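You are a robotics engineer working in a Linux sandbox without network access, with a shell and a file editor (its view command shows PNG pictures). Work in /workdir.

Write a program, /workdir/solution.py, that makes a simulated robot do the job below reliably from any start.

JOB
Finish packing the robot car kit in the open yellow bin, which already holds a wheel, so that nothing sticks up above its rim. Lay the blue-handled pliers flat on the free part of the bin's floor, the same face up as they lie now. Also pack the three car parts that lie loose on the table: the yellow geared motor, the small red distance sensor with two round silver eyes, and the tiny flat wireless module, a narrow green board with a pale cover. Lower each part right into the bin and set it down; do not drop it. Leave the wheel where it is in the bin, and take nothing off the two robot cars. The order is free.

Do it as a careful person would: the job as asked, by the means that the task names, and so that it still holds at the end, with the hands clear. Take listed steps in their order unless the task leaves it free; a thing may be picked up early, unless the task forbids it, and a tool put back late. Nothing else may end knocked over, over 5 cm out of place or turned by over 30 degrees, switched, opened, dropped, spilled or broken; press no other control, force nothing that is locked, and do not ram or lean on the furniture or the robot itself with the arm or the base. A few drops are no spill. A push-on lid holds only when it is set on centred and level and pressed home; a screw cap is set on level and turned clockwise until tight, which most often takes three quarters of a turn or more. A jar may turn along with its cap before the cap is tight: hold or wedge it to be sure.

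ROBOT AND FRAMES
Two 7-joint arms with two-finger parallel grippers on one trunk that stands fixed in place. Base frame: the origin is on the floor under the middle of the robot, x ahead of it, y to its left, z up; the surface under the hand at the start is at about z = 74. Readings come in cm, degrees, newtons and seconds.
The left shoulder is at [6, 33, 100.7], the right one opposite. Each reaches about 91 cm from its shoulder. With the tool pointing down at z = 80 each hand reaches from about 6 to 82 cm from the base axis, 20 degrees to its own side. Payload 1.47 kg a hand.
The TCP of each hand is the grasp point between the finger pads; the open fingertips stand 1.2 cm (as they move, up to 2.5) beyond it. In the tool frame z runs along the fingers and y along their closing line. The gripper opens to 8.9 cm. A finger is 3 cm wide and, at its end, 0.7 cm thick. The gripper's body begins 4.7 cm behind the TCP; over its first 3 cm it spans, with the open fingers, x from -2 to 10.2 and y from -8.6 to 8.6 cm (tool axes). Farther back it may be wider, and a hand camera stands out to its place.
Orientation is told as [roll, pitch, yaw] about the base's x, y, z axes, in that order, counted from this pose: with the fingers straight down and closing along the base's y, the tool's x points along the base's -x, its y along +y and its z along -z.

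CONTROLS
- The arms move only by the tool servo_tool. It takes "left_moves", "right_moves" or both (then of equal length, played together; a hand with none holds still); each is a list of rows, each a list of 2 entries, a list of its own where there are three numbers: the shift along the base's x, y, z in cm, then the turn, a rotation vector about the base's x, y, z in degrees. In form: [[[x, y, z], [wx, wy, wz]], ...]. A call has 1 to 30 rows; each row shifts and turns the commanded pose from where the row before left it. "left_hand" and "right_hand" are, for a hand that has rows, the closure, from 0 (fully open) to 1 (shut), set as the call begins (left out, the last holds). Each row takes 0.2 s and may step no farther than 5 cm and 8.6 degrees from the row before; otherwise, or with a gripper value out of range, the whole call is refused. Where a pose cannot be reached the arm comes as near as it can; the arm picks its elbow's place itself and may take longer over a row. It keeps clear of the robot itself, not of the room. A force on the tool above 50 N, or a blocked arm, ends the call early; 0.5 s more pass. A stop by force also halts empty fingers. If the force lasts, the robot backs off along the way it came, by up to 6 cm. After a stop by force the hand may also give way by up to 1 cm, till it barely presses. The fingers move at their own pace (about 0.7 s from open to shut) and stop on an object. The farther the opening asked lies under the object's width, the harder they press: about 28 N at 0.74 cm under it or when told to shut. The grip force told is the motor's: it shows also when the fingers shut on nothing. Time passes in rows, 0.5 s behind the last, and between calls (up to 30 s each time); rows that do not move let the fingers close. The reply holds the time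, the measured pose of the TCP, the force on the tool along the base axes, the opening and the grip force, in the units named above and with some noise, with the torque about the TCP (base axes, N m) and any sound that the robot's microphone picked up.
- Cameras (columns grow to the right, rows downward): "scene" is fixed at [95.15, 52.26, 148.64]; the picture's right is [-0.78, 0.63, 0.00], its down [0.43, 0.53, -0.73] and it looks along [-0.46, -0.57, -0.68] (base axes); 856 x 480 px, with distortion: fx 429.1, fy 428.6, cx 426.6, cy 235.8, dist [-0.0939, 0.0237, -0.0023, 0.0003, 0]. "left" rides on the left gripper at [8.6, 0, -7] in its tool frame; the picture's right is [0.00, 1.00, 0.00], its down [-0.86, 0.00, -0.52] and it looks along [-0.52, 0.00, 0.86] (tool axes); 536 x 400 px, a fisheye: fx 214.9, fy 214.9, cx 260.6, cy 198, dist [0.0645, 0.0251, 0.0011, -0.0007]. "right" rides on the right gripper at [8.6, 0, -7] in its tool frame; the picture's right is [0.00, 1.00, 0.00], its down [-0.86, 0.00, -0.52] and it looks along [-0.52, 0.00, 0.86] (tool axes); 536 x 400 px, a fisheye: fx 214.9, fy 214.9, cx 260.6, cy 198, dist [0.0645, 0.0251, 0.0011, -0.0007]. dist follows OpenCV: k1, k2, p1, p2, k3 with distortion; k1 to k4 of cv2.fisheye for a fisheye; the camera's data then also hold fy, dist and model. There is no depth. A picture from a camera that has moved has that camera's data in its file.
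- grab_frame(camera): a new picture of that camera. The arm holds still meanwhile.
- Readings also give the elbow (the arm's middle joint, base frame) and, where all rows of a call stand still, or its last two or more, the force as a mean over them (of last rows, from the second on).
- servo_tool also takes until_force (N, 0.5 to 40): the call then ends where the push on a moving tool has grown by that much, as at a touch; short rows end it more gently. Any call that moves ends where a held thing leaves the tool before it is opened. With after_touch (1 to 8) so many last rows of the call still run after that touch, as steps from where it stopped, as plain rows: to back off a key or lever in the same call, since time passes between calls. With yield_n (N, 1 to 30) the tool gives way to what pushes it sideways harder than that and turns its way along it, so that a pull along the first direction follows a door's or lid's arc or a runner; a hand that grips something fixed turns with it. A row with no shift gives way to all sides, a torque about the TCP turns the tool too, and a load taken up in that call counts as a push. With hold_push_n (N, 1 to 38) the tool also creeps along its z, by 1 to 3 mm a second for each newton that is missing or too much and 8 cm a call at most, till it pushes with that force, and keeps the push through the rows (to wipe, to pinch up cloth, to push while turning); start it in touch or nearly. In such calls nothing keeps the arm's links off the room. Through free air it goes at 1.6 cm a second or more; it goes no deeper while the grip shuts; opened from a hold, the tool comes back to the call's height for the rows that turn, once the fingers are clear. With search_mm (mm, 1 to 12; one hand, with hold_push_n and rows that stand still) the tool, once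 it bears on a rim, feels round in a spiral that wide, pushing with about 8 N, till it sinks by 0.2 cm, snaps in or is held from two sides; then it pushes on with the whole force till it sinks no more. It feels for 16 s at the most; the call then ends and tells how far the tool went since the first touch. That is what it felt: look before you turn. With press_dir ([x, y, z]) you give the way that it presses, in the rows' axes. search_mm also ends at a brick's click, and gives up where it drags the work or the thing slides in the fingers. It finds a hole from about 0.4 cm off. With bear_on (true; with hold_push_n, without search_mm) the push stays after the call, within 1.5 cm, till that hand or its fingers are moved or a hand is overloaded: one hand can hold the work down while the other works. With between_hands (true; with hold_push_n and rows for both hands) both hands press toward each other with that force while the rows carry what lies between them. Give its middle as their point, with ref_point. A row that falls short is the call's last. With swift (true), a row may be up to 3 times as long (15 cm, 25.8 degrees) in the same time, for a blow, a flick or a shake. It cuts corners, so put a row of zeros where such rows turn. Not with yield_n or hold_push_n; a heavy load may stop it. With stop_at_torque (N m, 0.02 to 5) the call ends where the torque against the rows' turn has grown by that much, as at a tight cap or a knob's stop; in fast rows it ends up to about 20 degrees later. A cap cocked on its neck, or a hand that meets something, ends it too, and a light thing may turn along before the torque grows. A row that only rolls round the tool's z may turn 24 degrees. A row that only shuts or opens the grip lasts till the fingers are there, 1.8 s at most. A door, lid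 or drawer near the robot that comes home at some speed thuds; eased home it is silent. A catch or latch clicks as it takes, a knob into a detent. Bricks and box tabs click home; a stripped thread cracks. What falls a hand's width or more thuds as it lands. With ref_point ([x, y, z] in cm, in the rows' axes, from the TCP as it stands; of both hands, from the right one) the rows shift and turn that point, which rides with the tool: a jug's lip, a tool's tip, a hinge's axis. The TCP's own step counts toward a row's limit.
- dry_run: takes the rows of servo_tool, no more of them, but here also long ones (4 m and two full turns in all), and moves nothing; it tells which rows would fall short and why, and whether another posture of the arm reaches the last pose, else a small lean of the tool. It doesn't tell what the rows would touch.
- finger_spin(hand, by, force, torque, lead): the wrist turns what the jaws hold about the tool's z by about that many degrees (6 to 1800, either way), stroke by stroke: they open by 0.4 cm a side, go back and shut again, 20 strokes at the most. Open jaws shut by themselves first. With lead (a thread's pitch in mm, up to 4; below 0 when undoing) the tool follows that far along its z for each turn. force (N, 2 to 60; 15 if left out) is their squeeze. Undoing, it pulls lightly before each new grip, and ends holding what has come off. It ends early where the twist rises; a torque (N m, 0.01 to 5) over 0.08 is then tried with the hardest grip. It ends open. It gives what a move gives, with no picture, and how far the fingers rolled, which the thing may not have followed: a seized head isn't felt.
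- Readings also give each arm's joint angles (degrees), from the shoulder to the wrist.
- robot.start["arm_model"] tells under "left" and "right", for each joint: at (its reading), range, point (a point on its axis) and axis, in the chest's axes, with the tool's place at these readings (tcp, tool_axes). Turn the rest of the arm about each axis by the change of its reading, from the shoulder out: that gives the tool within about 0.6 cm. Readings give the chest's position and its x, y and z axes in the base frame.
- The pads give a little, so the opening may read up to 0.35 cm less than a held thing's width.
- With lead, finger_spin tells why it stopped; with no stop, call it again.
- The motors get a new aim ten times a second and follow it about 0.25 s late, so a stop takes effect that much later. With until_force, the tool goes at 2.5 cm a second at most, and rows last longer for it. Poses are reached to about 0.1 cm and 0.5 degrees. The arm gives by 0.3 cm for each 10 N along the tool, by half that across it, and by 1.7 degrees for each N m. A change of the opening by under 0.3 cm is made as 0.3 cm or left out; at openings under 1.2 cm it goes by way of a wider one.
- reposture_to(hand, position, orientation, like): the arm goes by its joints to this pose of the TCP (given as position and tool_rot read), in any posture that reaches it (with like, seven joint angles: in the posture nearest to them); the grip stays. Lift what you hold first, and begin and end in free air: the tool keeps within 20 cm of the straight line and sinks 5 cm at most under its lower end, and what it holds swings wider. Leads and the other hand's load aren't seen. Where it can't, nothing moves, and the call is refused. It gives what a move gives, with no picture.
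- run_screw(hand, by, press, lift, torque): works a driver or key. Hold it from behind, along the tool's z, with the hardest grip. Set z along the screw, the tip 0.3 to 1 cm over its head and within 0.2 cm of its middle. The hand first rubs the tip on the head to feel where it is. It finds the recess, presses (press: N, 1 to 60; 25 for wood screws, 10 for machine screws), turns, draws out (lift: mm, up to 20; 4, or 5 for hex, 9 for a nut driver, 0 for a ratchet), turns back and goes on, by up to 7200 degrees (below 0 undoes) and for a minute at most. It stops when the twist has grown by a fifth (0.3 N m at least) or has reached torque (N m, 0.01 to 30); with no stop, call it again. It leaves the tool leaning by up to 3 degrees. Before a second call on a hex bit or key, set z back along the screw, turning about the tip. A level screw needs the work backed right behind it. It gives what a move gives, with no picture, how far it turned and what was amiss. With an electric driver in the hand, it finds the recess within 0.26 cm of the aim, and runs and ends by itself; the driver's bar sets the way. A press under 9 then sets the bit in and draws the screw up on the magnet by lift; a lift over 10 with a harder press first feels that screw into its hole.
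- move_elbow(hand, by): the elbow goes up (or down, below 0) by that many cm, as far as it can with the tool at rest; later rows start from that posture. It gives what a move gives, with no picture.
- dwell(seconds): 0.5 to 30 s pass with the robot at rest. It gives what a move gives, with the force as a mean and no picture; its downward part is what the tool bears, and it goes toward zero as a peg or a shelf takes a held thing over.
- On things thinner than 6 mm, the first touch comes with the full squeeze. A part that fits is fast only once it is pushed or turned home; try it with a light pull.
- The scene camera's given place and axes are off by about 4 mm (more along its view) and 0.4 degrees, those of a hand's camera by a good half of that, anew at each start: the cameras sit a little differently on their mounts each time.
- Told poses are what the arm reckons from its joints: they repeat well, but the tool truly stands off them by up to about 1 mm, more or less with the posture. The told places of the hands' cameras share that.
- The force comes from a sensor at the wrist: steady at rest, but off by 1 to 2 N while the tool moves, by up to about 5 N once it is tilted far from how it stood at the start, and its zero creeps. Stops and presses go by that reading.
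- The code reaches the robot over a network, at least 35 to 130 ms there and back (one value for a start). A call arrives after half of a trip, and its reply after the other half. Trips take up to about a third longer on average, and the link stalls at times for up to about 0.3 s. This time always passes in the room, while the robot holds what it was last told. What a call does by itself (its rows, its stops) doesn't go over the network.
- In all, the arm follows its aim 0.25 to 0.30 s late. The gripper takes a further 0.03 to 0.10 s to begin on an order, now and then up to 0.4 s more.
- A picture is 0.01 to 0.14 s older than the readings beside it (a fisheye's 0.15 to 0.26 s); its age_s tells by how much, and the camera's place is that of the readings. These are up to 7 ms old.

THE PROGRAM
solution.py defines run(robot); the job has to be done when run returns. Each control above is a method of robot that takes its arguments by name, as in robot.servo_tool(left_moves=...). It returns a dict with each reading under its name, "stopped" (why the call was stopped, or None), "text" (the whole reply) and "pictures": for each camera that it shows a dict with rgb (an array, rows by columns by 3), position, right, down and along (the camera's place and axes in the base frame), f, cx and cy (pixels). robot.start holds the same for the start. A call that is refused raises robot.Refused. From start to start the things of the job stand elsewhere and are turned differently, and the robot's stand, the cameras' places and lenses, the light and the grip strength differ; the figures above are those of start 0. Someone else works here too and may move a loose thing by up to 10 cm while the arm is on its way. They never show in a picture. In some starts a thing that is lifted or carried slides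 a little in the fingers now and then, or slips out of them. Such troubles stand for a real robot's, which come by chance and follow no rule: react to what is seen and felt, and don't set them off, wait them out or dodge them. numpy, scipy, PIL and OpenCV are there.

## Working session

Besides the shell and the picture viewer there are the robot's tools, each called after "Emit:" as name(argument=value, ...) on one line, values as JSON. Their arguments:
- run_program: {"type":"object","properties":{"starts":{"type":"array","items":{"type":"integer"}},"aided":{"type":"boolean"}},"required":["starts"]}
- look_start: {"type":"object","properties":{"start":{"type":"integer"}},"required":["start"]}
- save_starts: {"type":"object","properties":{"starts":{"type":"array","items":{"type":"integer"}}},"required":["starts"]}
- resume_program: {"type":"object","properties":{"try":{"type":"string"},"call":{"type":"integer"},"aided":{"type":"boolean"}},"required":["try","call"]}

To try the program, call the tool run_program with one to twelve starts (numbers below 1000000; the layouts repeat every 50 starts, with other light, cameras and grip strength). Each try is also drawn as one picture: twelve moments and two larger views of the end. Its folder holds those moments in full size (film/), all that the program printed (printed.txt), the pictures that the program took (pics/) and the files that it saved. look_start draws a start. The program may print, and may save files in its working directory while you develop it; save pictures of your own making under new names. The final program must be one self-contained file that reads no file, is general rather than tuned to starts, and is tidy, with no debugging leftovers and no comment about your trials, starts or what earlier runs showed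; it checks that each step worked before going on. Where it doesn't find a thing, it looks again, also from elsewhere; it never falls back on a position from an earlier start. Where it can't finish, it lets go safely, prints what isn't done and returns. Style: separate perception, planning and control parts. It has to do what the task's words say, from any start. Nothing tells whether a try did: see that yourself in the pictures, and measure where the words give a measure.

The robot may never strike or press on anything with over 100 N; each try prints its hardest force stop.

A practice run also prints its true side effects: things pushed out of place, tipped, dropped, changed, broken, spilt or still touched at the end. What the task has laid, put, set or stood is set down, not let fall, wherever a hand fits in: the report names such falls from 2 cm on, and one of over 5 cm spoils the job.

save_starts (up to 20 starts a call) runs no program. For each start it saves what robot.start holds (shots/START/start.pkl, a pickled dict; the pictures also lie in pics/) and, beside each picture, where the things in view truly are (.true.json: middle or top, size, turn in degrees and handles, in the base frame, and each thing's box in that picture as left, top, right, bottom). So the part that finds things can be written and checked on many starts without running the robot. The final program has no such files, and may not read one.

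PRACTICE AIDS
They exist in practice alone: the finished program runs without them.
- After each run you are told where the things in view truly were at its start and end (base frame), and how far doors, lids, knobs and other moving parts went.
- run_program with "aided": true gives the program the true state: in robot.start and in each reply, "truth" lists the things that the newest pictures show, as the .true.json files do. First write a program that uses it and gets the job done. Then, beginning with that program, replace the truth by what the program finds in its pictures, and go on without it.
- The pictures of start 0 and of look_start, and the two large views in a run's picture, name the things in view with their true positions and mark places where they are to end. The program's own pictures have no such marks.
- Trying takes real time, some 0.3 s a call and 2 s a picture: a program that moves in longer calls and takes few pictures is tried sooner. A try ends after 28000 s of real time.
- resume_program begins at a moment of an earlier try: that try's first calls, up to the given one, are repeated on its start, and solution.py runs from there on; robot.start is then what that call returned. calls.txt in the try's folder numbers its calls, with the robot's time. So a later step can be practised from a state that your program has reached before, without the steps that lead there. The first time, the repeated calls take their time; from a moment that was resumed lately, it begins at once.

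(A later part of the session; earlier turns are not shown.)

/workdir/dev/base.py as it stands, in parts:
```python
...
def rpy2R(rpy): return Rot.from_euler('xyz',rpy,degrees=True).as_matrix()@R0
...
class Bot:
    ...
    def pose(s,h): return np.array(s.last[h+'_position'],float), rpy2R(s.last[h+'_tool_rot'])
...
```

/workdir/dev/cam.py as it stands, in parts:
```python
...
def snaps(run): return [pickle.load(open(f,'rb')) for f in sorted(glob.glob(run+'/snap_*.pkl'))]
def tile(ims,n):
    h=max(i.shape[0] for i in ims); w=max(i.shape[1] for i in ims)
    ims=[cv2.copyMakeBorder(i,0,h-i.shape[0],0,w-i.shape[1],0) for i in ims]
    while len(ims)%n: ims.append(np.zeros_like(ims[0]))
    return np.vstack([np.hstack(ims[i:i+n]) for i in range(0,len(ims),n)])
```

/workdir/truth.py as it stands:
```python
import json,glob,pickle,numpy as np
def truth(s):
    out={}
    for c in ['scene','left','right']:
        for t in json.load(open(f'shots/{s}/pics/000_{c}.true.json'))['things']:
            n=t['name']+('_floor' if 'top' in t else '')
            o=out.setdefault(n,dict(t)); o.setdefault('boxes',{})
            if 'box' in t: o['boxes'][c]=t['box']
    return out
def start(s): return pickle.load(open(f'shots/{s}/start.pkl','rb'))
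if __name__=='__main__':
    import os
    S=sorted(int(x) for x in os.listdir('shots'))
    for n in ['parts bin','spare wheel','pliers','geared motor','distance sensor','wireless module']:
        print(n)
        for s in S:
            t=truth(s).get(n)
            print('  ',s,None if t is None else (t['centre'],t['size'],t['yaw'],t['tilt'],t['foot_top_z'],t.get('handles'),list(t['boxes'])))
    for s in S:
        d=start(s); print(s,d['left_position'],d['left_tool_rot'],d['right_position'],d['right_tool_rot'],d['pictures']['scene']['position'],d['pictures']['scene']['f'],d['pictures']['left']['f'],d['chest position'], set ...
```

View /workdir/pics/a.png

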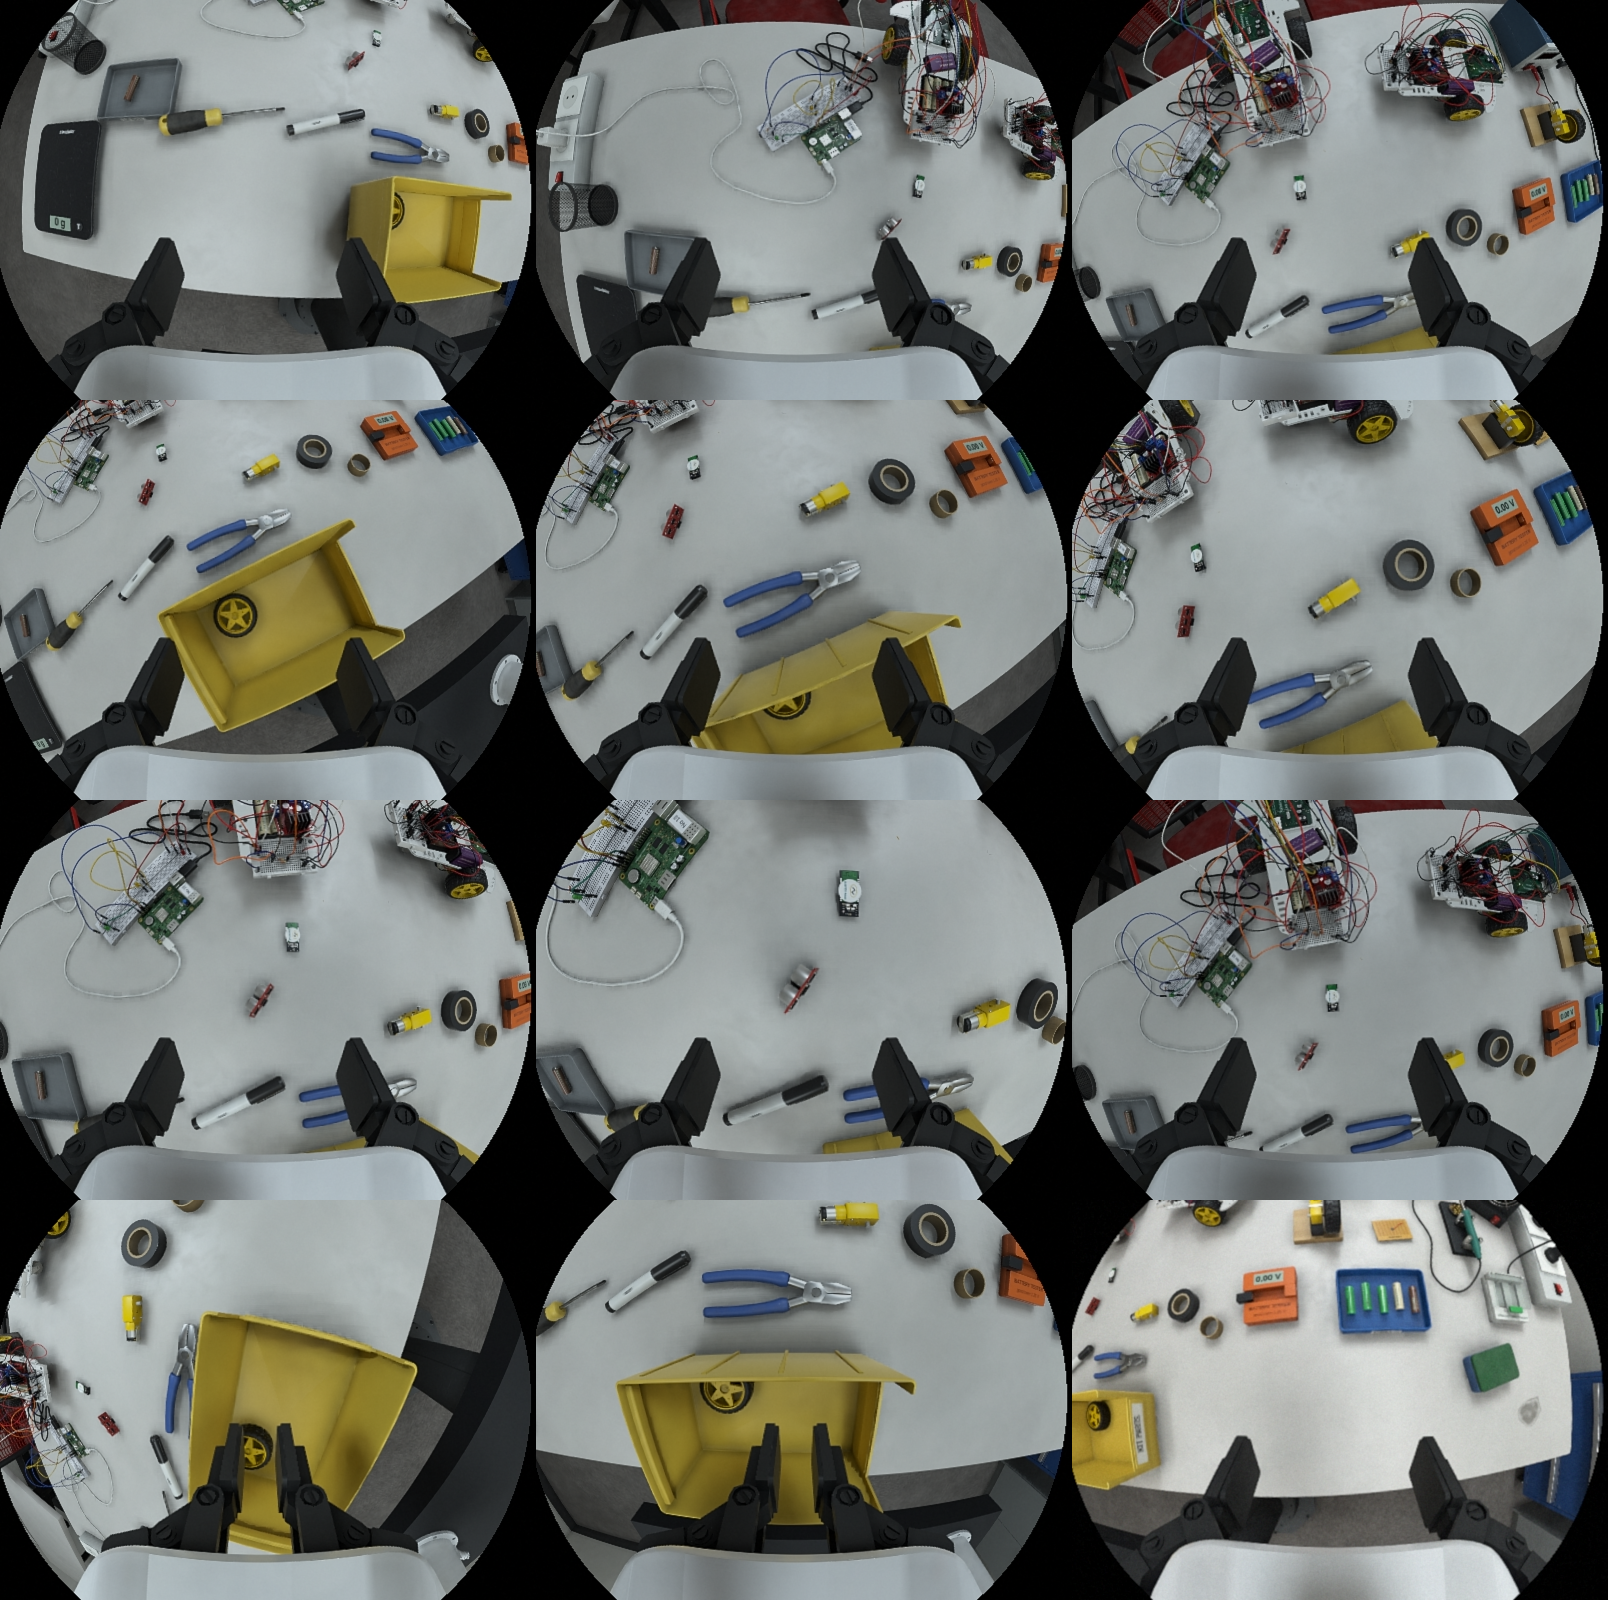

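```bash
cd /workdir; cat > /tmp/v.py <<'E'
import sys; sys.path.insert(0,'dev'); sys.path.insert(0,'.')
from base import *
from truth import *
for s in range(0,20,3):
    d=start(s)
    for h in('left',):
        c=d['pictures'][h]; R=rpy2R(d[h+'_tool_rot']); p=np.array(d[h+'_position'])
        print(s,d['chest position'],((np.array(c['position'])-p)@R).round(2),(np.array(c['along'])@R).round(3),(np.array(c['right'])@R).round(3),c['f'],c['fy'],c['cx'],c['cy'],c['dist'],c['rgb'].shape,d[h+'_grip_width'])
print(np.array(d['arm_model']['left']['range']),d['arm_model']['left']['axis'],d['arm_model']['left']['point'],d['arm_model']['right']['axis'][0])
print(json.dumps(json.load(open('shots/0/pics/000_left.true.json')))[:900])
E
python3 /tmp/v.py
cat > /tmp/v.py <<'E'
import sys; sys.path.insert(0,'dev')
from cam import *
out=[]
for r in ('010_start13','010_start4'):
    S=[s for s in snaps('runs/'+r) if s['tag']=='survey']
    for k in (0,4):
        m=np.max([s['rgb'] for s in S[k:k+4]],0)[215:345,60:470]
        out.append(cv2.resize(np.clip(m[...,::-1]*1.5,0,255).astype('u1'),None,fx=2,fy=2,interpolation=cv2.INTER_CUBIC))
cv2.imwrite('pics/a.png',tile(out,2))
E
python3 /tmp/v.py
```

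```text
0 [-0.01, 0.0, 100.7] [ 8.47  0.07 -7.09] [-0.516 -0.002  0.856] [-0.001  1.     0.002] 214.9 214.9 260.6 198.0 [ 0.0645  0.0251  0.0011 -0.0007] (400, 536, 3) 8.88
3 [0.02, 0.01, 100.68] [ 8.62 -0.14 -7.11] [-0.518 -0.     0.855] [-0.001  1.    -0.   ] 214.9 214.9 260.6 198.0 [ 0.0645  0.0251  0.0011 -0.0007] (400, 536, 3) 8.89
6 [-0.0, -0.02, 100.7] [ 8.69 -0.04 -7.08] [-0.519 -0.001  0.855] [0.    1.    0.001] 214.9 214.9 260.6 198.0 [ 0.0645  0.0251  0.0011 -0.0007] (400, 536, 3) 8.88
9 [0.0, 0.01, 100.7] [ 8.73  0.1  -7.12] [-0.517 -0.001  0.856] [0.002 1.    0.002] 214.9 214.9 260.6 198.0 [ 0.0645  0.0251  0.0011 -0.0007] (400, 536, 3) 8.88
12 [-0.0, -0.02, 100.7] [ 8.54 -0.15 -7.1 ] [-0.518 -0.001  0.856] [-0.  1.  0.] 214.9 214.9 260.6 198.0 [ 0.0645  0.0251  0.0011 -0.0007] (400, 536, 3) 8.88
15 [0.01, -0.01, 100.71] [ 8.55  0.13 -7.13] [-0.517  0.001  0.856] [ 0.001  1.    -0.   ] 214.9 214.9 260.6 198.0 [ 0.0645  0.0251  0.0011 -0.0007] (400, 536, 3) 8.88
18 [-0.0, -0.01, 100.71] [ 8.63 -0.15 -7.12] [-0.516  0.002  0.856] [ 0.001  1.    -0.002] 214.9 214.9 260.6 198.0 [ 0.0645  0.0251  0.0011 -0.0007] (400, 536, 3) 8.88
[[-175.  175.]
 [-116.  118.]
 [-175.  175.]
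 [  -3.  181.]
 [-175.  175.]
 [ -95.  178.]
 [-175.  175.]] [[0.0, 0.0, -1.0], [0.9018, 0.4321, 0.0], [0.2862, -0.5973, -0.7492], [0.6954, 0.6674, -0.2665], [-0.7183, 0.6573, -0.2283], [0.675, 0.7378, 0.0003], [0.0003, -0.0007, 1.0]] [[6.0, 33.0, 0.0], [6.0, 33.0, 0.0], [-2.39, 50.5, 21.95], [1.08, 48.17, 25.14], [25.85, 28.37, 40.21], [25.85, 28.37, 40.21], [31.46, 23.25, 30.5]] [0.0, 0.0, 1.0]
{"time_s": 0.0, "things": [{"name": "pliers", "centre": [70.7, 2.8, 74.8], "size": [17.3, 4.0, 1.6], "yaw": 136.0, "tilt": 1, "foot_top_z": [73.8, 75.7], "handles": [[73.1, -0.5, 74.7]], "box": [198, 218, 227, 254]}, {"name": "parts bin", "top": [46.0, 10.0, 74.4], "size": [13.6, 22.1], "yaw": 0.0}, {"name": "wireless module", "centre": [76.0, 24.9, 74.3], "size": [4.1, 2.5, 0.5], "yaw": 48.0, "tilt": 0, "foot_top_z": [74.0, 74.5], "box": [275, 244, 285, 253]}, {"name": "parts bin", "centre": [46.0, 10.0, 80.2], "size": [15.0, 23.5, 12.5], "yaw": 0.0, "tilt": 0, "foot_top_z": [74.0, 86.5], "handles": [[46.0, -1.5, 80.5]], "box": [159, 133, 278, 214]}, {"name": "geared motor", "centre": [44.5, -20.7, 75.1], "size": [1.8, 6.4, 2.2], "yaw": -172.0, "tilt": 0, "foot_top_z": [74.0, 76.2], "box": [109, 156, 131, 169]}, {"name": "distance sensor", "centre": [79.8, -9.9, 74.9], "size": [4.5, 1.7
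```

View /workdir/pics/a.png

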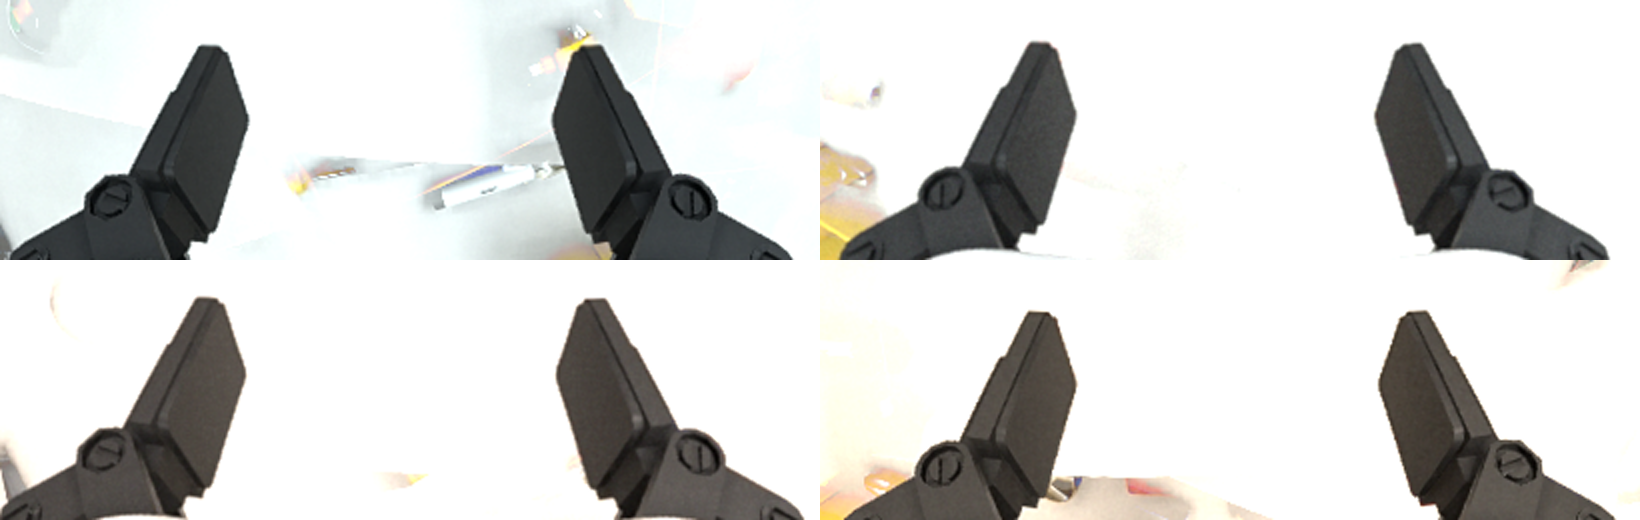

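```bash
cd /workdir; mkdir -p src; cat > src/a_head.py <<'E'
"""Pack the pliers, the geared motor, the distance sensor and the wireless module into the yellow bin.

Parts: geometry (hand, arm, things, bin), perception (hand cameras only), planning (grasps, set-downs,
viewpoints) and control (moves and the job itself). Lengths are in cm, angles in degrees, forces in N.
"""
import itertools
from dataclasses import dataclass, field, replace

import cv2
import numpy as np
from scipy import ndimage
from scipy.optimize import minimize
from scipy.spatial.transform import Rotation

E
cat > src/b_geometry.py <<'E'
# ======================================================================================================
# Geometry
# ======================================================================================================

TABLE_Z = 74.0
FULL_OPENING = 8.9
FINGERS_DOWN = np.diag([-1.0, 1.0, -1.0])
UP = np.array([0.0, 0.0, 1.0])


def turn(yaw=0.0, pitch=0.0, roll=0.0):
    return Rotation.from_euler("ZYX", [yaw, pitch, roll], degrees=True).as_matrix()


def tool_axes(yaw, tilt=0.0, lean=0.0):
    """Tool axes as columns. Tilt raises the camera's side, lean turns about the fingers' width."""
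    return turn(yaw, tilt, lean) @ FINGERS_DOWN


def tool_angles(axes):
    """Yaw, tilt and lean of the tool."""
    return Rotation.from_matrix(axes @ FINGERS_DOWN).as_euler("ZYX", degrees=True)


def wrap(angle):
    return (angle + 180.0) % 360.0 - 180.0


def bearing(vector):
    return float(np.degrees(np.arctan2(vector[1], vector[0])))


def heading(angle):
    return turn(angle)[:, 0]


def steps(low, high, spacing):
    return np.linspace(low, high, int(np.ceil(abs(high - low) / spacing - 1e-6)) + 1)


def lattice(*axes):
    return np.stack(np.meshgrid(*axes, indexing="ij"), -1).reshape(-1, len(axes)).astype(float)


def segment(a, b, spacing):
    a, b = np.asarray(a, float), np.asarray(b, float)
    return np.linspace(a, b, len(steps(0, np.linalg.norm(b - a), spacing)))


def polyline(corners, spacing):
    return np.vstack([segment(a, b, spacing) for a, b in zip(corners[:-1], corners[1:])])


def box_surface(x, y, z, spacing):
    points = lattice(*(steps(*span, spacing) for span in (x, y, z)))
    low, high = points.min(0), points.max(0)
    return points[(np.isclose(points, low) | np.isclose(points, high)).any(1)]


@dataclass
class Pose:
    """A place and axes (as columns) in the frame of whatever holds it."""
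    position: np.ndarray
    axes: np.ndarray

    def apply(self, points):
        return np.asarray(points, float) @ self.axes.T + self.position

    def inverse(self):
        return Pose(-self.position @ self.axes, self.axes.T)

    def shifted(self, shift):
        return Pose(self.position + np.asarray(shift, float), self.axes)

    def __matmul__(self, other):
        return Pose(self.apply(other.position), self.axes @ other.axes)


def flat_pose(x, y, yaw, z=TABLE_Z):
    return Pose(np.array([x, y, z], float), turn(yaw))


def tip_reach(opening):
    """How far the fingertips stand beyond the TCP; the linkage pushes them out as they close."""
    return np.sqrt(5.5 ** 2 - (opening / 2 - 0.9) ** 2) - 3.0


def finger_parts(opening):
    """Point sets of the tips, shanks and links of both fingers, in the tool frame."""
    tip, inner = tip_reach(opening), opening / 2
    knuckle = np.array([0.0, 5.3 + 0.42 * opening, -3.6 - 0.25 * opening])
    link = polyline([[0, inner + 0.2, tip - 4], [0, inner + 1.4, tip - 3.6], knuckle,
                     [0, 5.0, knuckle[2] - 2.3]], 0.7)
    parts = [box_surface((-1.5, 1.5), (inner, inner + 0.7), (tip - 1.0, tip), 0.75),
             box_surface((-1.5, 1.5), (inner, inner + 1.4), (tip - 4.0, tip - 1.0), 1.0),
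             np.vstack([link + [side, 0, 0] for side in (-0.6, 0.6)])]
    return parts + [part * [1, -1, 1] for part in parts]


def body_points():
    """Surface points of the gripper's body, its camera and the wrist flange, in the tool frame."""
    parts = [box_surface((-5.7, -3.3), (-1.6, 1.6), (-11.6, -8.0), 1.2),
             lattice(steps(-2, 3, 1.7), steps(-4, 4, 1.6), [-4.6]),
             segment([3.6, 0, -11.3], [8, 0, -8.4], 0.6)]
    for z in steps(-4.6, -15.1, 1.0):
        share = (-4.6 - z) / 10.5
        back, front = -2 - 1.7 * share, 3 + 0.7 * share
        half, cut = 5.25 - 0.55 * share ** 2, 0.8 + 1.7 * share
        side = polyline([[back, 0, z], [back, half - cut, z], [back + cut, half, z], [front - cut, half, z],
                         [front, half - cut, z], [front, 0, z]], 1.3)
        parts += [side, side * [1, -1, 1]]
    for y in (-1.3, 0.0, 1.3):
        parts.append(polyline([[7.4, y, -7.5], [9.6, y, -6.3], [10.9, y, -8.3], [8.9, y, -9.5], [7.4, y, -7.5]], 1.0))
    circle = np.array([heading(angle) for angle in range(0, 360, 20)])
    parts += [circle * 4.6 + [0, 0, z] for z in steps(-16.5, -28.5, 1.5)]
    return np.unique(np.vstack(parts).round(2), axis=0)


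BODY_POINTS = body_points()


def hand_points(opening):
    return np.vstack(finger_parts(opening) + [BODY_POINTS])


class Kinematics:
    """One arm's chain, built from the robot's own model."""

    def __init__(self, start, hand):
        model = start["arm_model"][hand]
        chest = Pose(np.array(start["chest position"]), np.array(start["chest axes"]).T)
        self.at = np.radians(model["at"])
        self.low, self.high = np.radians(model["range"]).T + [[0.06], [-0.06]]
        self.high[3] = min(self.high[3], np.radians(170))
        self.points = chest.apply(model["point"])
        self.axes = np.array(model["axis"]) @ chest.axes.T
        self.axes /= np.linalg.norm(self.axes, axis=1, keepdims=True)
        self.tool = chest @ Pose(np.array(model["tcp"]),
                                 Rotation.from_matrix(np.array(model["tool_axes"]).T).as_matrix())
        self.shoulder = self.points[0]

    def forward(self, joints):
        """The tool's pose, and a point on and the direction of each joint's axis."""
        rotation, shift = np.eye(3), np.zeros(3)
        points, axes = np.zeros((7, 3)), np.zeros((7, 3))
        for i, step in enumerate(Rotation.from_rotvec(self.axes * (joints - self.at)[:, None]).as_matrix()):
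            points[i], axes[i] = rotation @ self.points[i] + shift, rotation @ self.axes[i]
            rotation = rotation @ step
            shift = points[i] - rotation @ self.points[i]
        return Pose(shift, rotation) @ self.tool, points, axes

    def solve(self, pose):
        """Elbow-up joint angles (radians) for the pose, or None where it is out of reach."""
        azimuth = bearing(pose.position - 28 * pose.axes[:, 2] - self.shoulder)
        joints = np.array([np.radians(azimuth) * self.axes[0, 2], 0.3, 0.0, 1.6, 0.0, 1.2, 0.0])
        tool, _, axes = self.forward(joints)
        joints[6] = np.radians(wrap(tool_angles(pose.axes)[0] - tool_angles(tool.axes)[0])) * np.sign(axes[6, 2])
        for _ in range(40):
            joints = np.clip(joints, self.low, self.high)
            tool, points, axes = self.forward(joints)
            error = np.r_[pose.position - tool.position,
                          20 * Rotation.from_matrix(pose.axes @ tool.axes.T).as_rotvec()]
            if np.linalg.norm(error) < 0.05:
                return joints
            jacobian = np.vstack([np.cross(axes, tool.position - points).T, 20 * axes.T])
            jacobian[:, 2] = 0.0
            step = np.linalg.solve(jacobian.T @ jacobian + 0.5 * np.eye(7), jacobian.T @ error)
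            joints = joints + step * min(1.0, 0.4 / np.abs(step).max())
        return None

E
cat > src/c_view.py <<'E'
# ======================================================================================================
# Perception
# ======================================================================================================

def sample(image, pixels):
    """Bilinear values of an image at any array of pixel places."""
    flat = np.ascontiguousarray(pixels, np.float32).reshape(-1, 2)
    count = len(flat)
    grid = np.zeros((-(-count // 1024) * 1024, 2), np.float32)
    grid[:count] = flat
    values = cv2.remap(image, grid.reshape(-1, 1024, 2), None, cv2.INTER_LINEAR, borderMode=cv2.BORDER_CONSTANT)
    return values.reshape((-1,) + image.shape[2:])[:count].reshape(pixels.shape[:-1] + image.shape[2:])


class Camera:
    """A hand's fisheye camera: its lens and its mount in the tool frame."""

    def __init__(self, picture, tool):
        self.focal = np.array([picture["f"], picture["fy"]])
        self.centre = np.array([picture["cx"], picture["cy"]])
        self.lens = np.array(picture["dist"], float)
        self.mount = tool.inverse() @ self.told_pose(picture)
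        self.offset = np.zeros(3)
        height, width = picture["rgb"].shape[:2]
        self.size = (height, width)
        across = (np.stack(np.meshgrid(np.arange(width), np.arange(height)), -1) - self.centre) / self.focal
        bent = np.linalg.norm(across, axis=-1) + 1e-9
        table = np.linspace(0, 1.6, 400)
        angle = np.interp(bent, self.bend(table), table)
        self.rays = np.dstack([across * (np.sin(angle) / bent)[..., None], np.cos(angle)])
        self.usable = (bent < 1.2) & (across[..., 1] < 0.57)

    @staticmethod
    def told_pose(picture):
        return Pose(np.array(picture["position"], float),
                    np.array([picture["right"], picture["down"], picture["along"]], float).T)

    def bend(self, angle):
        return angle * np.polyval(np.r_[self.lens[::-1], 1.0], angle * angle)

    def pixels(self, local):
        """Pixel places of points given in the camera's frame."""
        radius = np.hypot(local[..., 0], local[..., 1]) + 1e-9
        scale = self.bend(np.minimum(np.arctan2(radius, local[..., 2]), 1.6)) / radius
        return local[..., :2] * scale[..., None] * self.focal + self.centre

    def tool_pixels(self, points, offset=None):
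        return self.pixels(self.mount.inverse().apply(points) - (self.offset if offset is None else offset))

    def calibrate(self, pictures):
        """Find how far the camera sits off its told place, from the outline of the open fingertips."""
        brightest = np.max([picture["rgb"] for picture in pictures], axis=0).mean(2).astype(np.float32)
        bright = cv2.GaussianBlur(np.minimum(brightest, np.percentile(brightest[self.usable], 15)), (0, 0), 0.8)
        tip, inner = tip_reach(FULL_OPENING), FULL_OPENING / 2
        edges = [([1.5, inner + 0.2, tip], [1.5, inner + 0.6, tip]),
                 ([-1.2, inner, tip - PAD_SETBACK], [1.0, inner, tip - PAD_SETBACK]),
                 ([-1.5, inner, tip - 2.4], [-1.5, inner, tip - 0.6])]
        points, normals = [], []
        for side, (a, b) in itertools.product((1, -1), edges):
            line = np.linspace(a, b, 8) * [1, side, 1]
            run = np.gradient(self.tool_pixels(line), axis=0)
            points.append(line)
            normals.append(side * run[:, ::-1] * [1, -1] / np.linalg.norm(run, axis=1, keepdims=True))
        points, normals = np.vstack(points), np.vstack(normals)

        def contrast(offsets, reach):
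            pixels = self.tool_pixels(points, offsets[..., None, :])
            return (sample(bright, pixels + reach * normals) - sample(bright, pixels - reach * normals)).mean(-1)

        offset = np.zeros(3)
        for span, reach in ((0.8, 2.0), (0.16, 1.2), (0.04, 1.2)):
            offsets = offset + lattice(*[np.linspace(-span, span, 17)] * 3)
            offset = offsets[np.argmax(contrast(offsets, reach))]
        self.offset = offset

PAD_SETBACK = 0.1
E
cat > build.sh <<'E'
#!/bin/bash
cd /workdir; cat src/[a-z]_*.py > ${1:-dev/sol.py}
E
chmod +x build.sh; ./build.sh
cat > dev/data.py <<'E'
import sys; sys.path.insert(0,'/workdir/dev'); sys.path.insert(0,'/workdir')
import numpy as np, cv2, glob, pickle, time
from cam import snaps, tile
from truth import truth, start
import sol
from sol import *
RUNS={int(r.split('start')[1]):r for r in sorted(glob.glob('/workdir/runs/005_*')+glob.glob('/workdir/runs/010_*'))}
RUNS=dict(sorted(RUNS.items()))
def tool(st,h):
    r=st[h+'_tool_rot']; return Pose(np.array(st[h+'_position'],float),tool_axes(r[2],r[1],r[0]))
def load(s):
    S=snaps(RUNS[s])
    for f,p in zip(sorted(glob.glob(RUNS[s]+'/snap_*.pkl')),S):
        h=p['hand']=f.split('/')[-1].split('_')[2]; p['tool']=tool(p['state'],h); p['w']=p['state'][h+'_grip_width']
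    return S
E
cat > /tmp/v.py <<'E'
import sys; sys.path.insert(0,'dev')
from data import *
out=[];O=[]
for s in RUNS:
    S=load(s); st=start(s)
    for h in('left','right'):
        P=[p for p in S if p['hand']==h and p['tag']=='survey']
        c=Camera(st['pictures'][h],tool(st,h))
        M=np.array([(p['tool'].inverse()@c.told_pose(p)).position for p in P])
        c.calibrate(P); O.append(c.offset)
        print(s,h,c.mount.position.round(2),M.mean(0).round(2),M.std(0).round(2),c.offset.round(2))
        if len(out)<4:
            m=np.max([p['rgb'] for p in P],0)[...,::-1]; m=cv2.resize(np.clip(m*1.5,0,255).astype('u1'),None,fx=4,fy=4,interpolation=cv2.INTER_CUBIC)
            for q in c.tool_pixels(np.vstack(finger_parts(8.9))): cv2.circle(m,tuple(((q+.5)*4).astype(int)),1,(0,0,255),-1)
            out.append(m[215*4:345*4,60*4:260*4])
print(np.mean(O,0),np.std(O,0))
cv2.imwrite('pics/a.png',tile(out,2))
E
python3 /tmp/v.py
```

```text
0 left [ 8.47  0.07 -7.09] [ 8.68 -0.06 -7.04] [0.02 0.01 0.01] [ 0.01  0.01 -0.68]
0 right [ 8.44  0.   -7.  ] [ 8.67  0.   -6.92] [0.02 0.05 0.02] [ 0.14 -0.18 -0.26]
1 left [ 8.67  0.01 -7.11] [ 8.52  0.01 -7.15] [0.01 0.03 0.02] [0.24 0.26 0.24]
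1 right [ 8.73  0.06 -7.  ] [ 8.47 -0.09 -7.08] [0.03 0.02 0.03] [ 0.26  0.11 -0.  ]
2 left [ 8.74 -0.05 -7.12] [ 8.49  0.01 -7.18] [0.03 0.04 0.01] [ 0.   -0.11  0.  ]
2 right [ 8.78  0.   -6.97] [ 8.37 -0.06 -7.08] [0.02 0.07 0.02] [0.16 0.19 0.65]
3 left [ 8.62 -0.14 -7.11] [ 8.59  0.17 -7.12] [0.04 0.08 0.02] [ 0.37 -0.01 -0.14]
3 right [ 8.7  -0.17 -6.97] [ 8.45  0.15 -7.06] [0.03 0.05 0.02] [0.47 0.08 0.1 ]
4 left [ 8.66 -0.03 -7.07] [ 8.52  0.09 -7.13] [0.01 0.05 0.03] [0.07 0.05 0.6 ]
4 right [ 8.73  0.   -7.02] [ 8.43 -0.08 -7.09] [0.01 0.11 0.03] [-0.17 -0.24  0.32]
6 left [ 8.69 -0.04 -7.08] [ 8.51  0.09 -7.12] [0.02 0.06 0.03] [0.05 0.01 0.19]
6 right [ 8.71  0.   -7.01] [ 8.41 -0.01 -7.08] [0.03 0.04 0.01] [ 0.    0.05 -0.32]
7 left [ 8.46  0.03 -7.09] [ 8.69 -0.05 -7.03] [0.02 0.04 0.02] [-0.01 -0.17  0.31]
7 right [ 8.43 -0.03 -7.  ] [ 8.67  0.05 -6.95] [0.02 0.02 0.02] [-0.07 -0.33 -0.33]
8 left [ 8.4   0.02 -7.11] [ 8.72 -0.03 -7.04] [0.   0.03 0.02] [-0.   -0.13  0.08]
8 right [ 8.39 -0.02 -6.97] [ 8.7   0.07 -6.91] [0.02 0.07 0.04] [ 0.05 -0.28 -0.26]
12 left [ 8.54 -0.15 -7.1 ] [ 8.66  0.16 -7.05] [0.04 0.04 0.02] [ 0.3  -0.3  -0.09]
12 right [ 8.57 -0.22 -6.97] [ 8.49  0.2  -7.05] [0.04 0.02 0.03] [ 0.43  0.03 -0.03]
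13 left [ 8.58  0.13 -7.1 ] [ 8.58 -0.13 -7.08] [0.03 0.04 0.02] [-0.07 -0.26  0.36]
13 right [ 8.54  0.15 -6.97] [ 8.6  -0.11 -6.97] [0.05 0.04 0.02] [-0.25 -0.2  -0.01]
14 left [ 8.63  0.11 -7.13] [ 8.51 -0.08 -7.11] [0.02 0.04 0.03] [-0.1   0.16  0.09]
14 right [ 8.62  0.14 -7.02] [ 8.53 -0.11 -7.03] [0.05 0.05 0.04] [ 0.09  0.22 -0.18]
15 left [ 8.55  0.13 -7.13] [ 8.6  -0.18 -7.15] [0.03 0.07 0.05] [-0.15  0.05  0.17]
15 right [ 8.52  0.18 -6.95] [ 8.6  -0.15 -6.93] [0.05 0.04 0.05] [-0.35 -0.07 -0.05]
16 left [ 8.67  0.12 -7.11] [ 8.52 -0.05 -7.15] [0.03 0.04 0.01] [-0.07  0.11  0.17]
16 right [ 8.68  0.15 -6.96] [ 8.56 -0.16 -6.98] [0.04 0.01 0.02] [0.08 0.38 0.28]
17 left [ 8.71  0.03 -7.13] [ 8.5  -0.05 -7.13] [0.03 0.07 0.02] [-0.05  0.11 -0.05]
17 right [ 8.71  0.07 -6.96] [ 8.43 -0.09 -7.07] [0.02 0.03 0.01] [-0.11  0.22 -0.36]
18 left [ 8.63 -0.15 -7.12] [ 8.58  0.11 -7.1 ] [0.06 0.04 0.01] [ 0.23 -0.36  0.72]
18 right [ 8.71 -0.13 -6.98] [ 8.43  0.13 -7.08] [0.02 0.04 0.03] [ 0.48 -0.02  0.02]
[ 0.06783333 -0.02083333  0.05133333] [0.20450217 0.18966235 0.30593554]
```

View /workdir/pics/a.png

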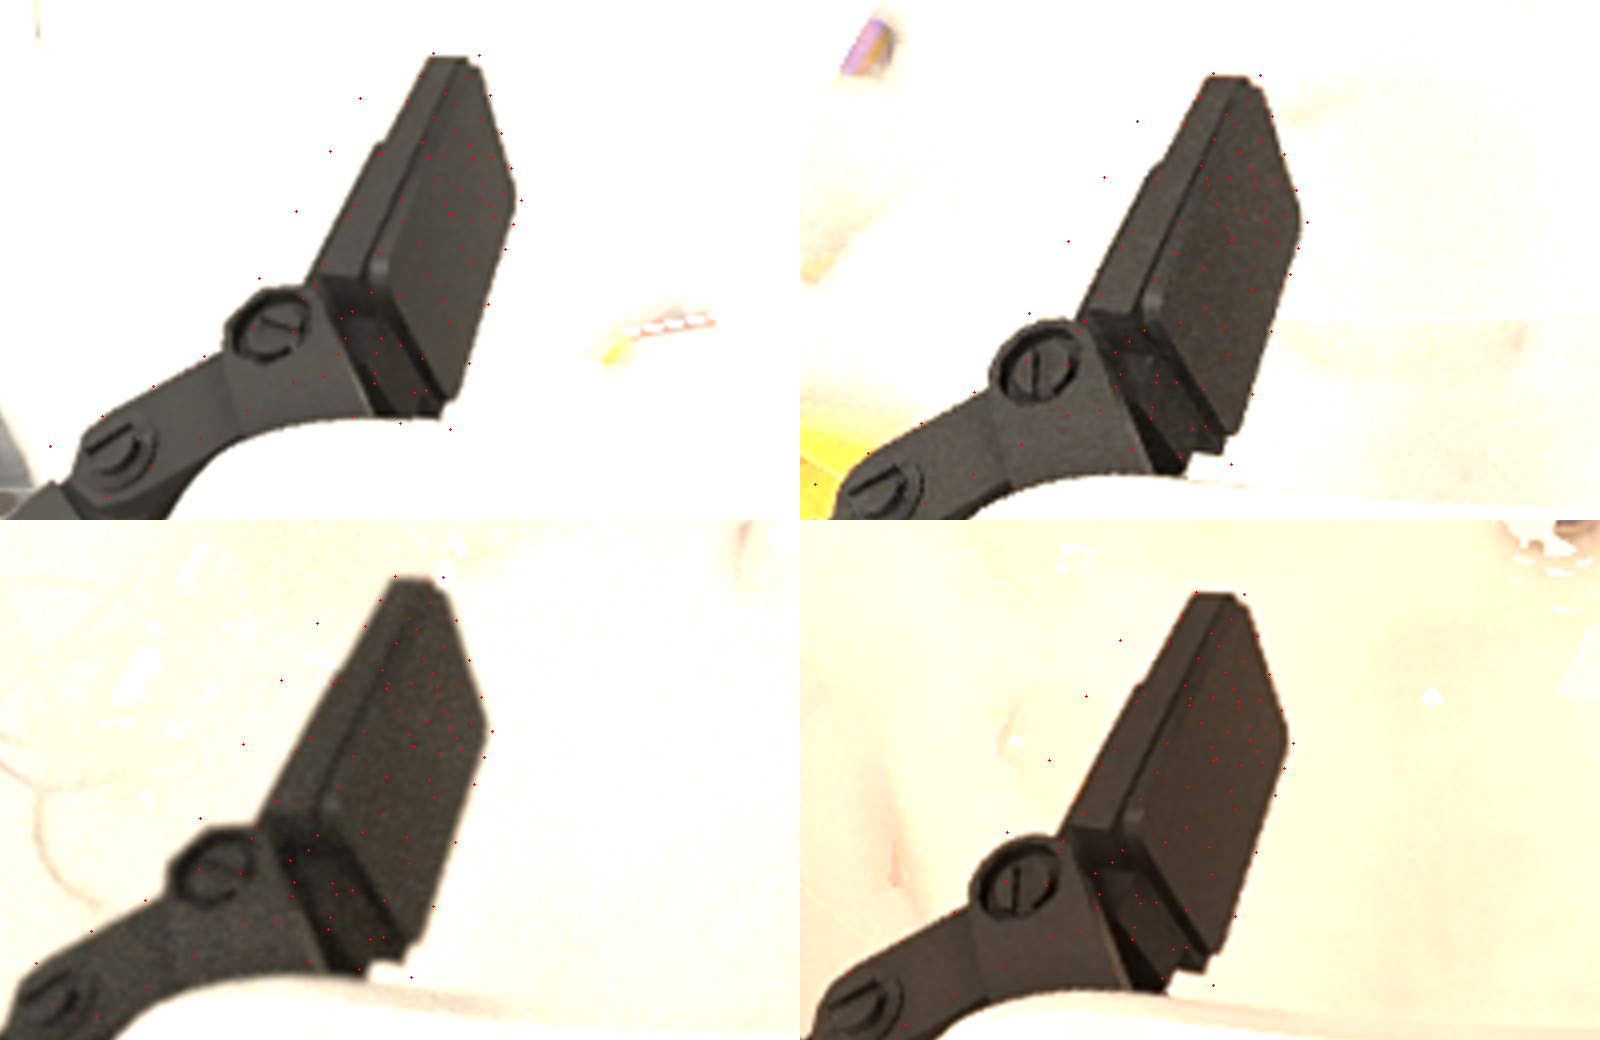

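```bash
cd /workdir; python3 - <<'E'
s=open('src/c_view.py').read()
s=s.replace("        self.offset = np.zeros(3)\n","")
s=s.replace('''    def tool_pixels(self, points, offset=None):
        return self.pixels(self.mount.inverse().apply(points) - (self.offset if offset is None else offset))
''','''    def tool_pixels(self, points, offset=0.0):
        return self.pixels(self.mount.inverse().apply(points) - offset)
''')
s=s.replace("        self.offset = offset\n\nPAD_SETBACK = 0.1\n","        self.mount = self.mount.shifted(self.mount.axes @ offset)\n")
s=s.replace("tip - PAD_SETBACK","tip - 0.1")
s+='''

class View:
    """One picture with its camera's pose, its colours relative to the table's and its bare-table mask."""

    def __init__(self, camera, picture, tool, opening):
        self.camera = camera
        self.tool = tool
        self.pose = Pose(tool.apply(camera.mount.position), camera.told_pose(picture).axes)
        self.rays = (camera.rays @ self.pose.axes.T).astype(np.float32)
        self.visible = camera.usable & ~self.finger_mask(opening)
        logs = np.log(cv2.GaussianBlur(picture["rgb"].astype(np.float32), (0, 0), 0.6) + 10.0)
        light = logs @ np.float32([0.3, 0.5, 0.2])
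        colour = np.dstack([light, logs[..., 0] - logs[..., 1], logs[..., 2] - logs[..., 1]])
        slope = np.hypot(*np.gradient(cv2.GaussianBlur(light, (0, 0), 0.9)))
        table = self.table_pixels(colour, slope)
        self.colour = colour - np.median(colour[table], axis=0)
        self.bare = self.bare_table(slope, np.median(slope[table]))

    def finger_mask(self, opening):
        mask = np.zeros(self.camera.size, np.uint8)
        for part in finger_parts(opening):
            cv2.fillConvexPoly(mask, cv2.convexHull(self.camera.tool_pixels(part).round().astype(np.int32)), 1)
        return cv2.dilate(mask, np.ones((3, 3), np.uint8)) > 0

    def table_pixels(self, colour, slope):
        """The bright, smooth and nearly grey pixels below the horizon: mostly the table's top."""
        grey = self.visible & (self.rays[..., 2] < -0.3) & (np.abs(colour[..., 1:]).max(2) < 0.3)
        if grey.sum() < 500:
            return self.visible
        lit = grey & (colour[..., 0] > np.percentile(colour[grey][:, 0], 90) - 0.35)
        return lit & (slope <= np.percentile(slope[lit], 80))

    def bare_table(self, slope, grain):
        tint = np.abs(cv2.GaussianBlur(self.colour, (0, 0), 1.2)[..., 1:]).max(2)
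        light = self.colour[..., 0]
        smooth = slope < np.maximum(0.016, 4.0 * grain) * (1 - np.minimum(light, 0))
        plain = self.visible & smooth & (tint < 0.07) & (light > -1.1)
        plain = cv2.morphologyEx(plain.astype(np.uint8), cv2.MORPH_OPEN, np.ones((3, 3), np.uint8))
        count, labels, stats, _ = cv2.connectedComponentsWithStats(plain, connectivity=4)
        area = stats[:, cv2.CC_STAT_AREA]
        level = np.bincount(labels.ravel(), light.ravel(), count) / np.maximum(area, 1)
        keep = (area > 120) & (level > -0.55)
        keep[0] = False
        return keep[labels]

    def pixels(self, points):
        return self.camera.pixels((points - self.pose.position) @ self.pose.axes)

    def ground(self, mask, height=0.0):
        """Where the rays of the masked pixels meet the level that high above the table."""
        rays = self.rays[mask]
        length = (TABLE_Z + height - self.pose.position[2]) / np.minimum(rays[:, 2], -1e-3)
        return self.pose.position + rays * length[:, None]

'''
open('src/c_view.py','w').write(s)
E
./build.sh
cat >> dev/data.py <<'E'
def views(s,cal=True):
    S=load(s); st=start(s); C={}
    for h in('left','right'):
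        C[h]=Camera(st['pictures'][h],tool(st,h))
        if cal: C[h].calibrate([p for p in S if p['hand']==h and p['tag']=='survey'])
    V=[]
    for p in S:
        v=View(C[p['hand']],p,p['tool'],p['w']); v.tag=p['tag']; v.rgb=p['rgb']; v.w=p['w']; V.append(v)
    for h in('left','right'):
        v=View(C[h],st['pictures'][h],tool(st,h),8.9); v.tag='start'; v.rgb=st['pictures'][h]['rgb']; V.append(v)
    return V
def over(v):
    im=v.rgb[...,::-1].copy(); im[v.bare]=(im[v.bare]*[.6,1,.6]).astype('u1'); im[~v.visible]//=3; return im
E
cat > /tmp/v.py <<'E'
import sys; sys.path.insert(0,'dev')
from data import *
out=[]
for s in (1,7,15,4,13,18):
    t=time.time(); V=views(s); print(len(V),time.time()-t)
    out.append(over(V[2]))
cv2.imwrite('pics/a.png',tile(out,3))
E
python3 /tmp/v.py
```

```text
16 0.8048117160797119
16 0.8153736591339111
16 0.6895139217376709
19 0.8044428825378418
18 0.7973248958587646
18 0.7404353618621826
```

View /workdir/pics/a.png

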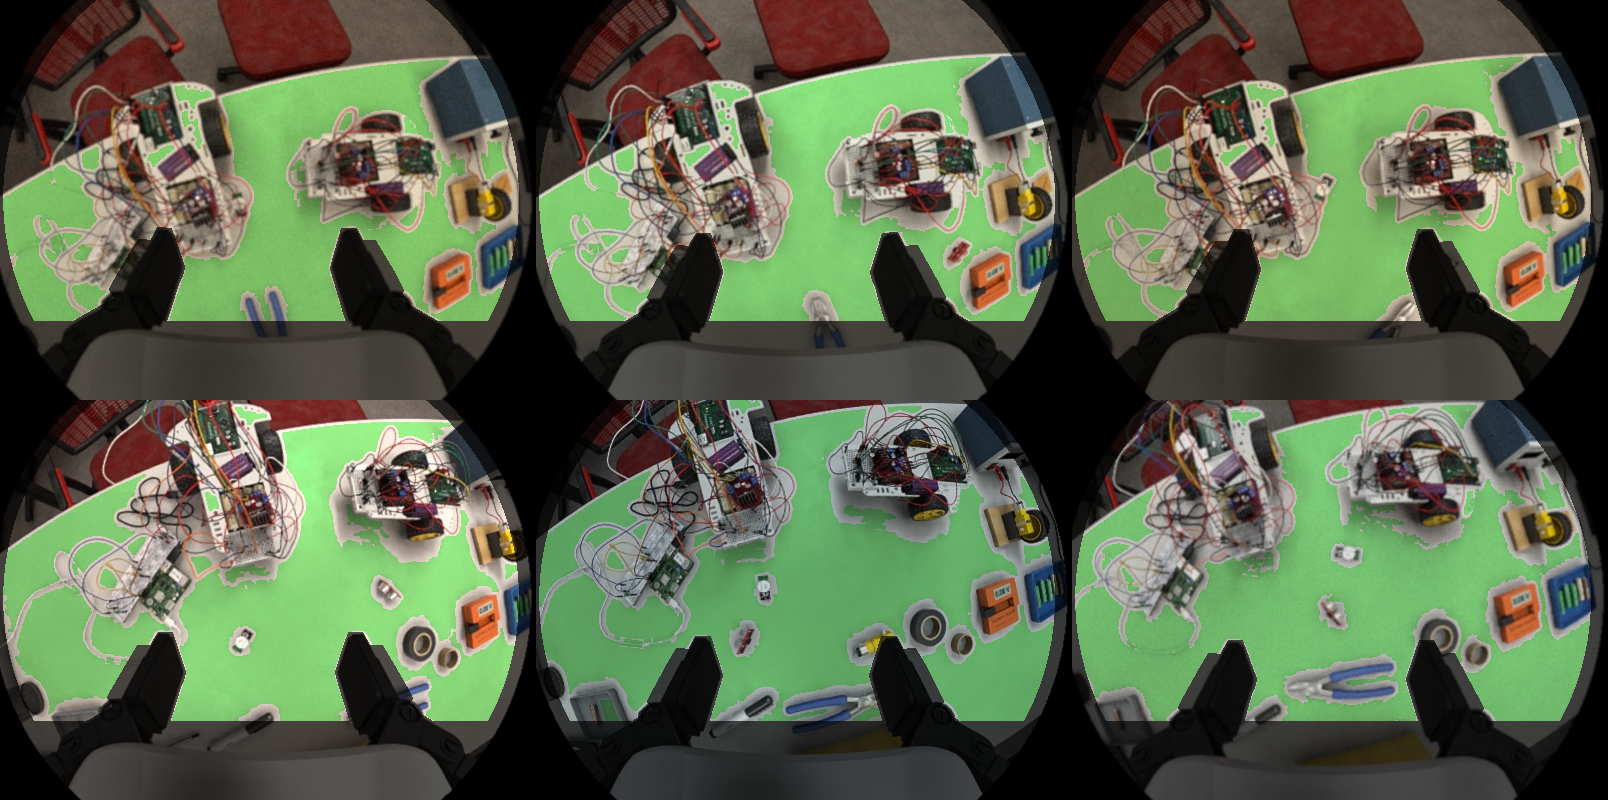

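```bash
cd /workdir; python3 - <<'E'
s=open('src/c_view.py').read()
a=s.index("    def bare_table"); b=s.index("    def pixels(self, points):")
s=s[:a]+'''    def bare_table(self, slope, table):
        """Large grey regions without edges or lines; soft shadows count as table."""
        light = self.colour[..., 0]
        tint = np.abs(cv2.GaussianBlur(self.colour, (0, 0), 1.2)[..., 1:]).max(2)
        detail = np.abs(cv2.GaussianBlur(light, (0, 0), 0.8) - cv2.GaussianBlur(light, (0, 0), 1.6))
        smooth = detail < max(0.008, 5.0 * np.median(detail[table])) * (1 - np.minimum(light, 0))
        plain = self.visible & smooth & (slope < 0.045) & (tint < 0.08) & (light > -1.2)
        plain = cv2.morphologyEx(plain.astype(np.uint8), cv2.MORPH_OPEN, np.ones((3, 3), np.uint8))
        count, labels, stats, _ = cv2.connectedComponentsWithStats(plain, connectivity=4)
        area = stats[:, cv2.CC_STAT_AREA]
        level = np.bincount(labels.ravel(), light.ravel(), count) / np.maximum(area, 1)
        keep = (area > 500) & (level > -0.6)
        keep[0] = False
        return keep[labels]

'''+s[b:]
s=s.replace("self.bare_table(slope, np.median(slope[table]))","self.bare_table(slope, table)")
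open('src/c_view.py','w').write(s)
E
./build.sh
cat > /tmp/v.py <<'E'
import sys; sys.path.insert(0,'dev')
from data import *
out=[]
for s,k in ((1,2),(15,2),(4,2),(13,7),(18,2),(0,5)):
    V=views(s)
    out.append(over(V[k])[:330])
cv2.imwrite('pics/a.png',tile(out,3))
E
python3 /tmp/v.py
```

```text
(no output)
```

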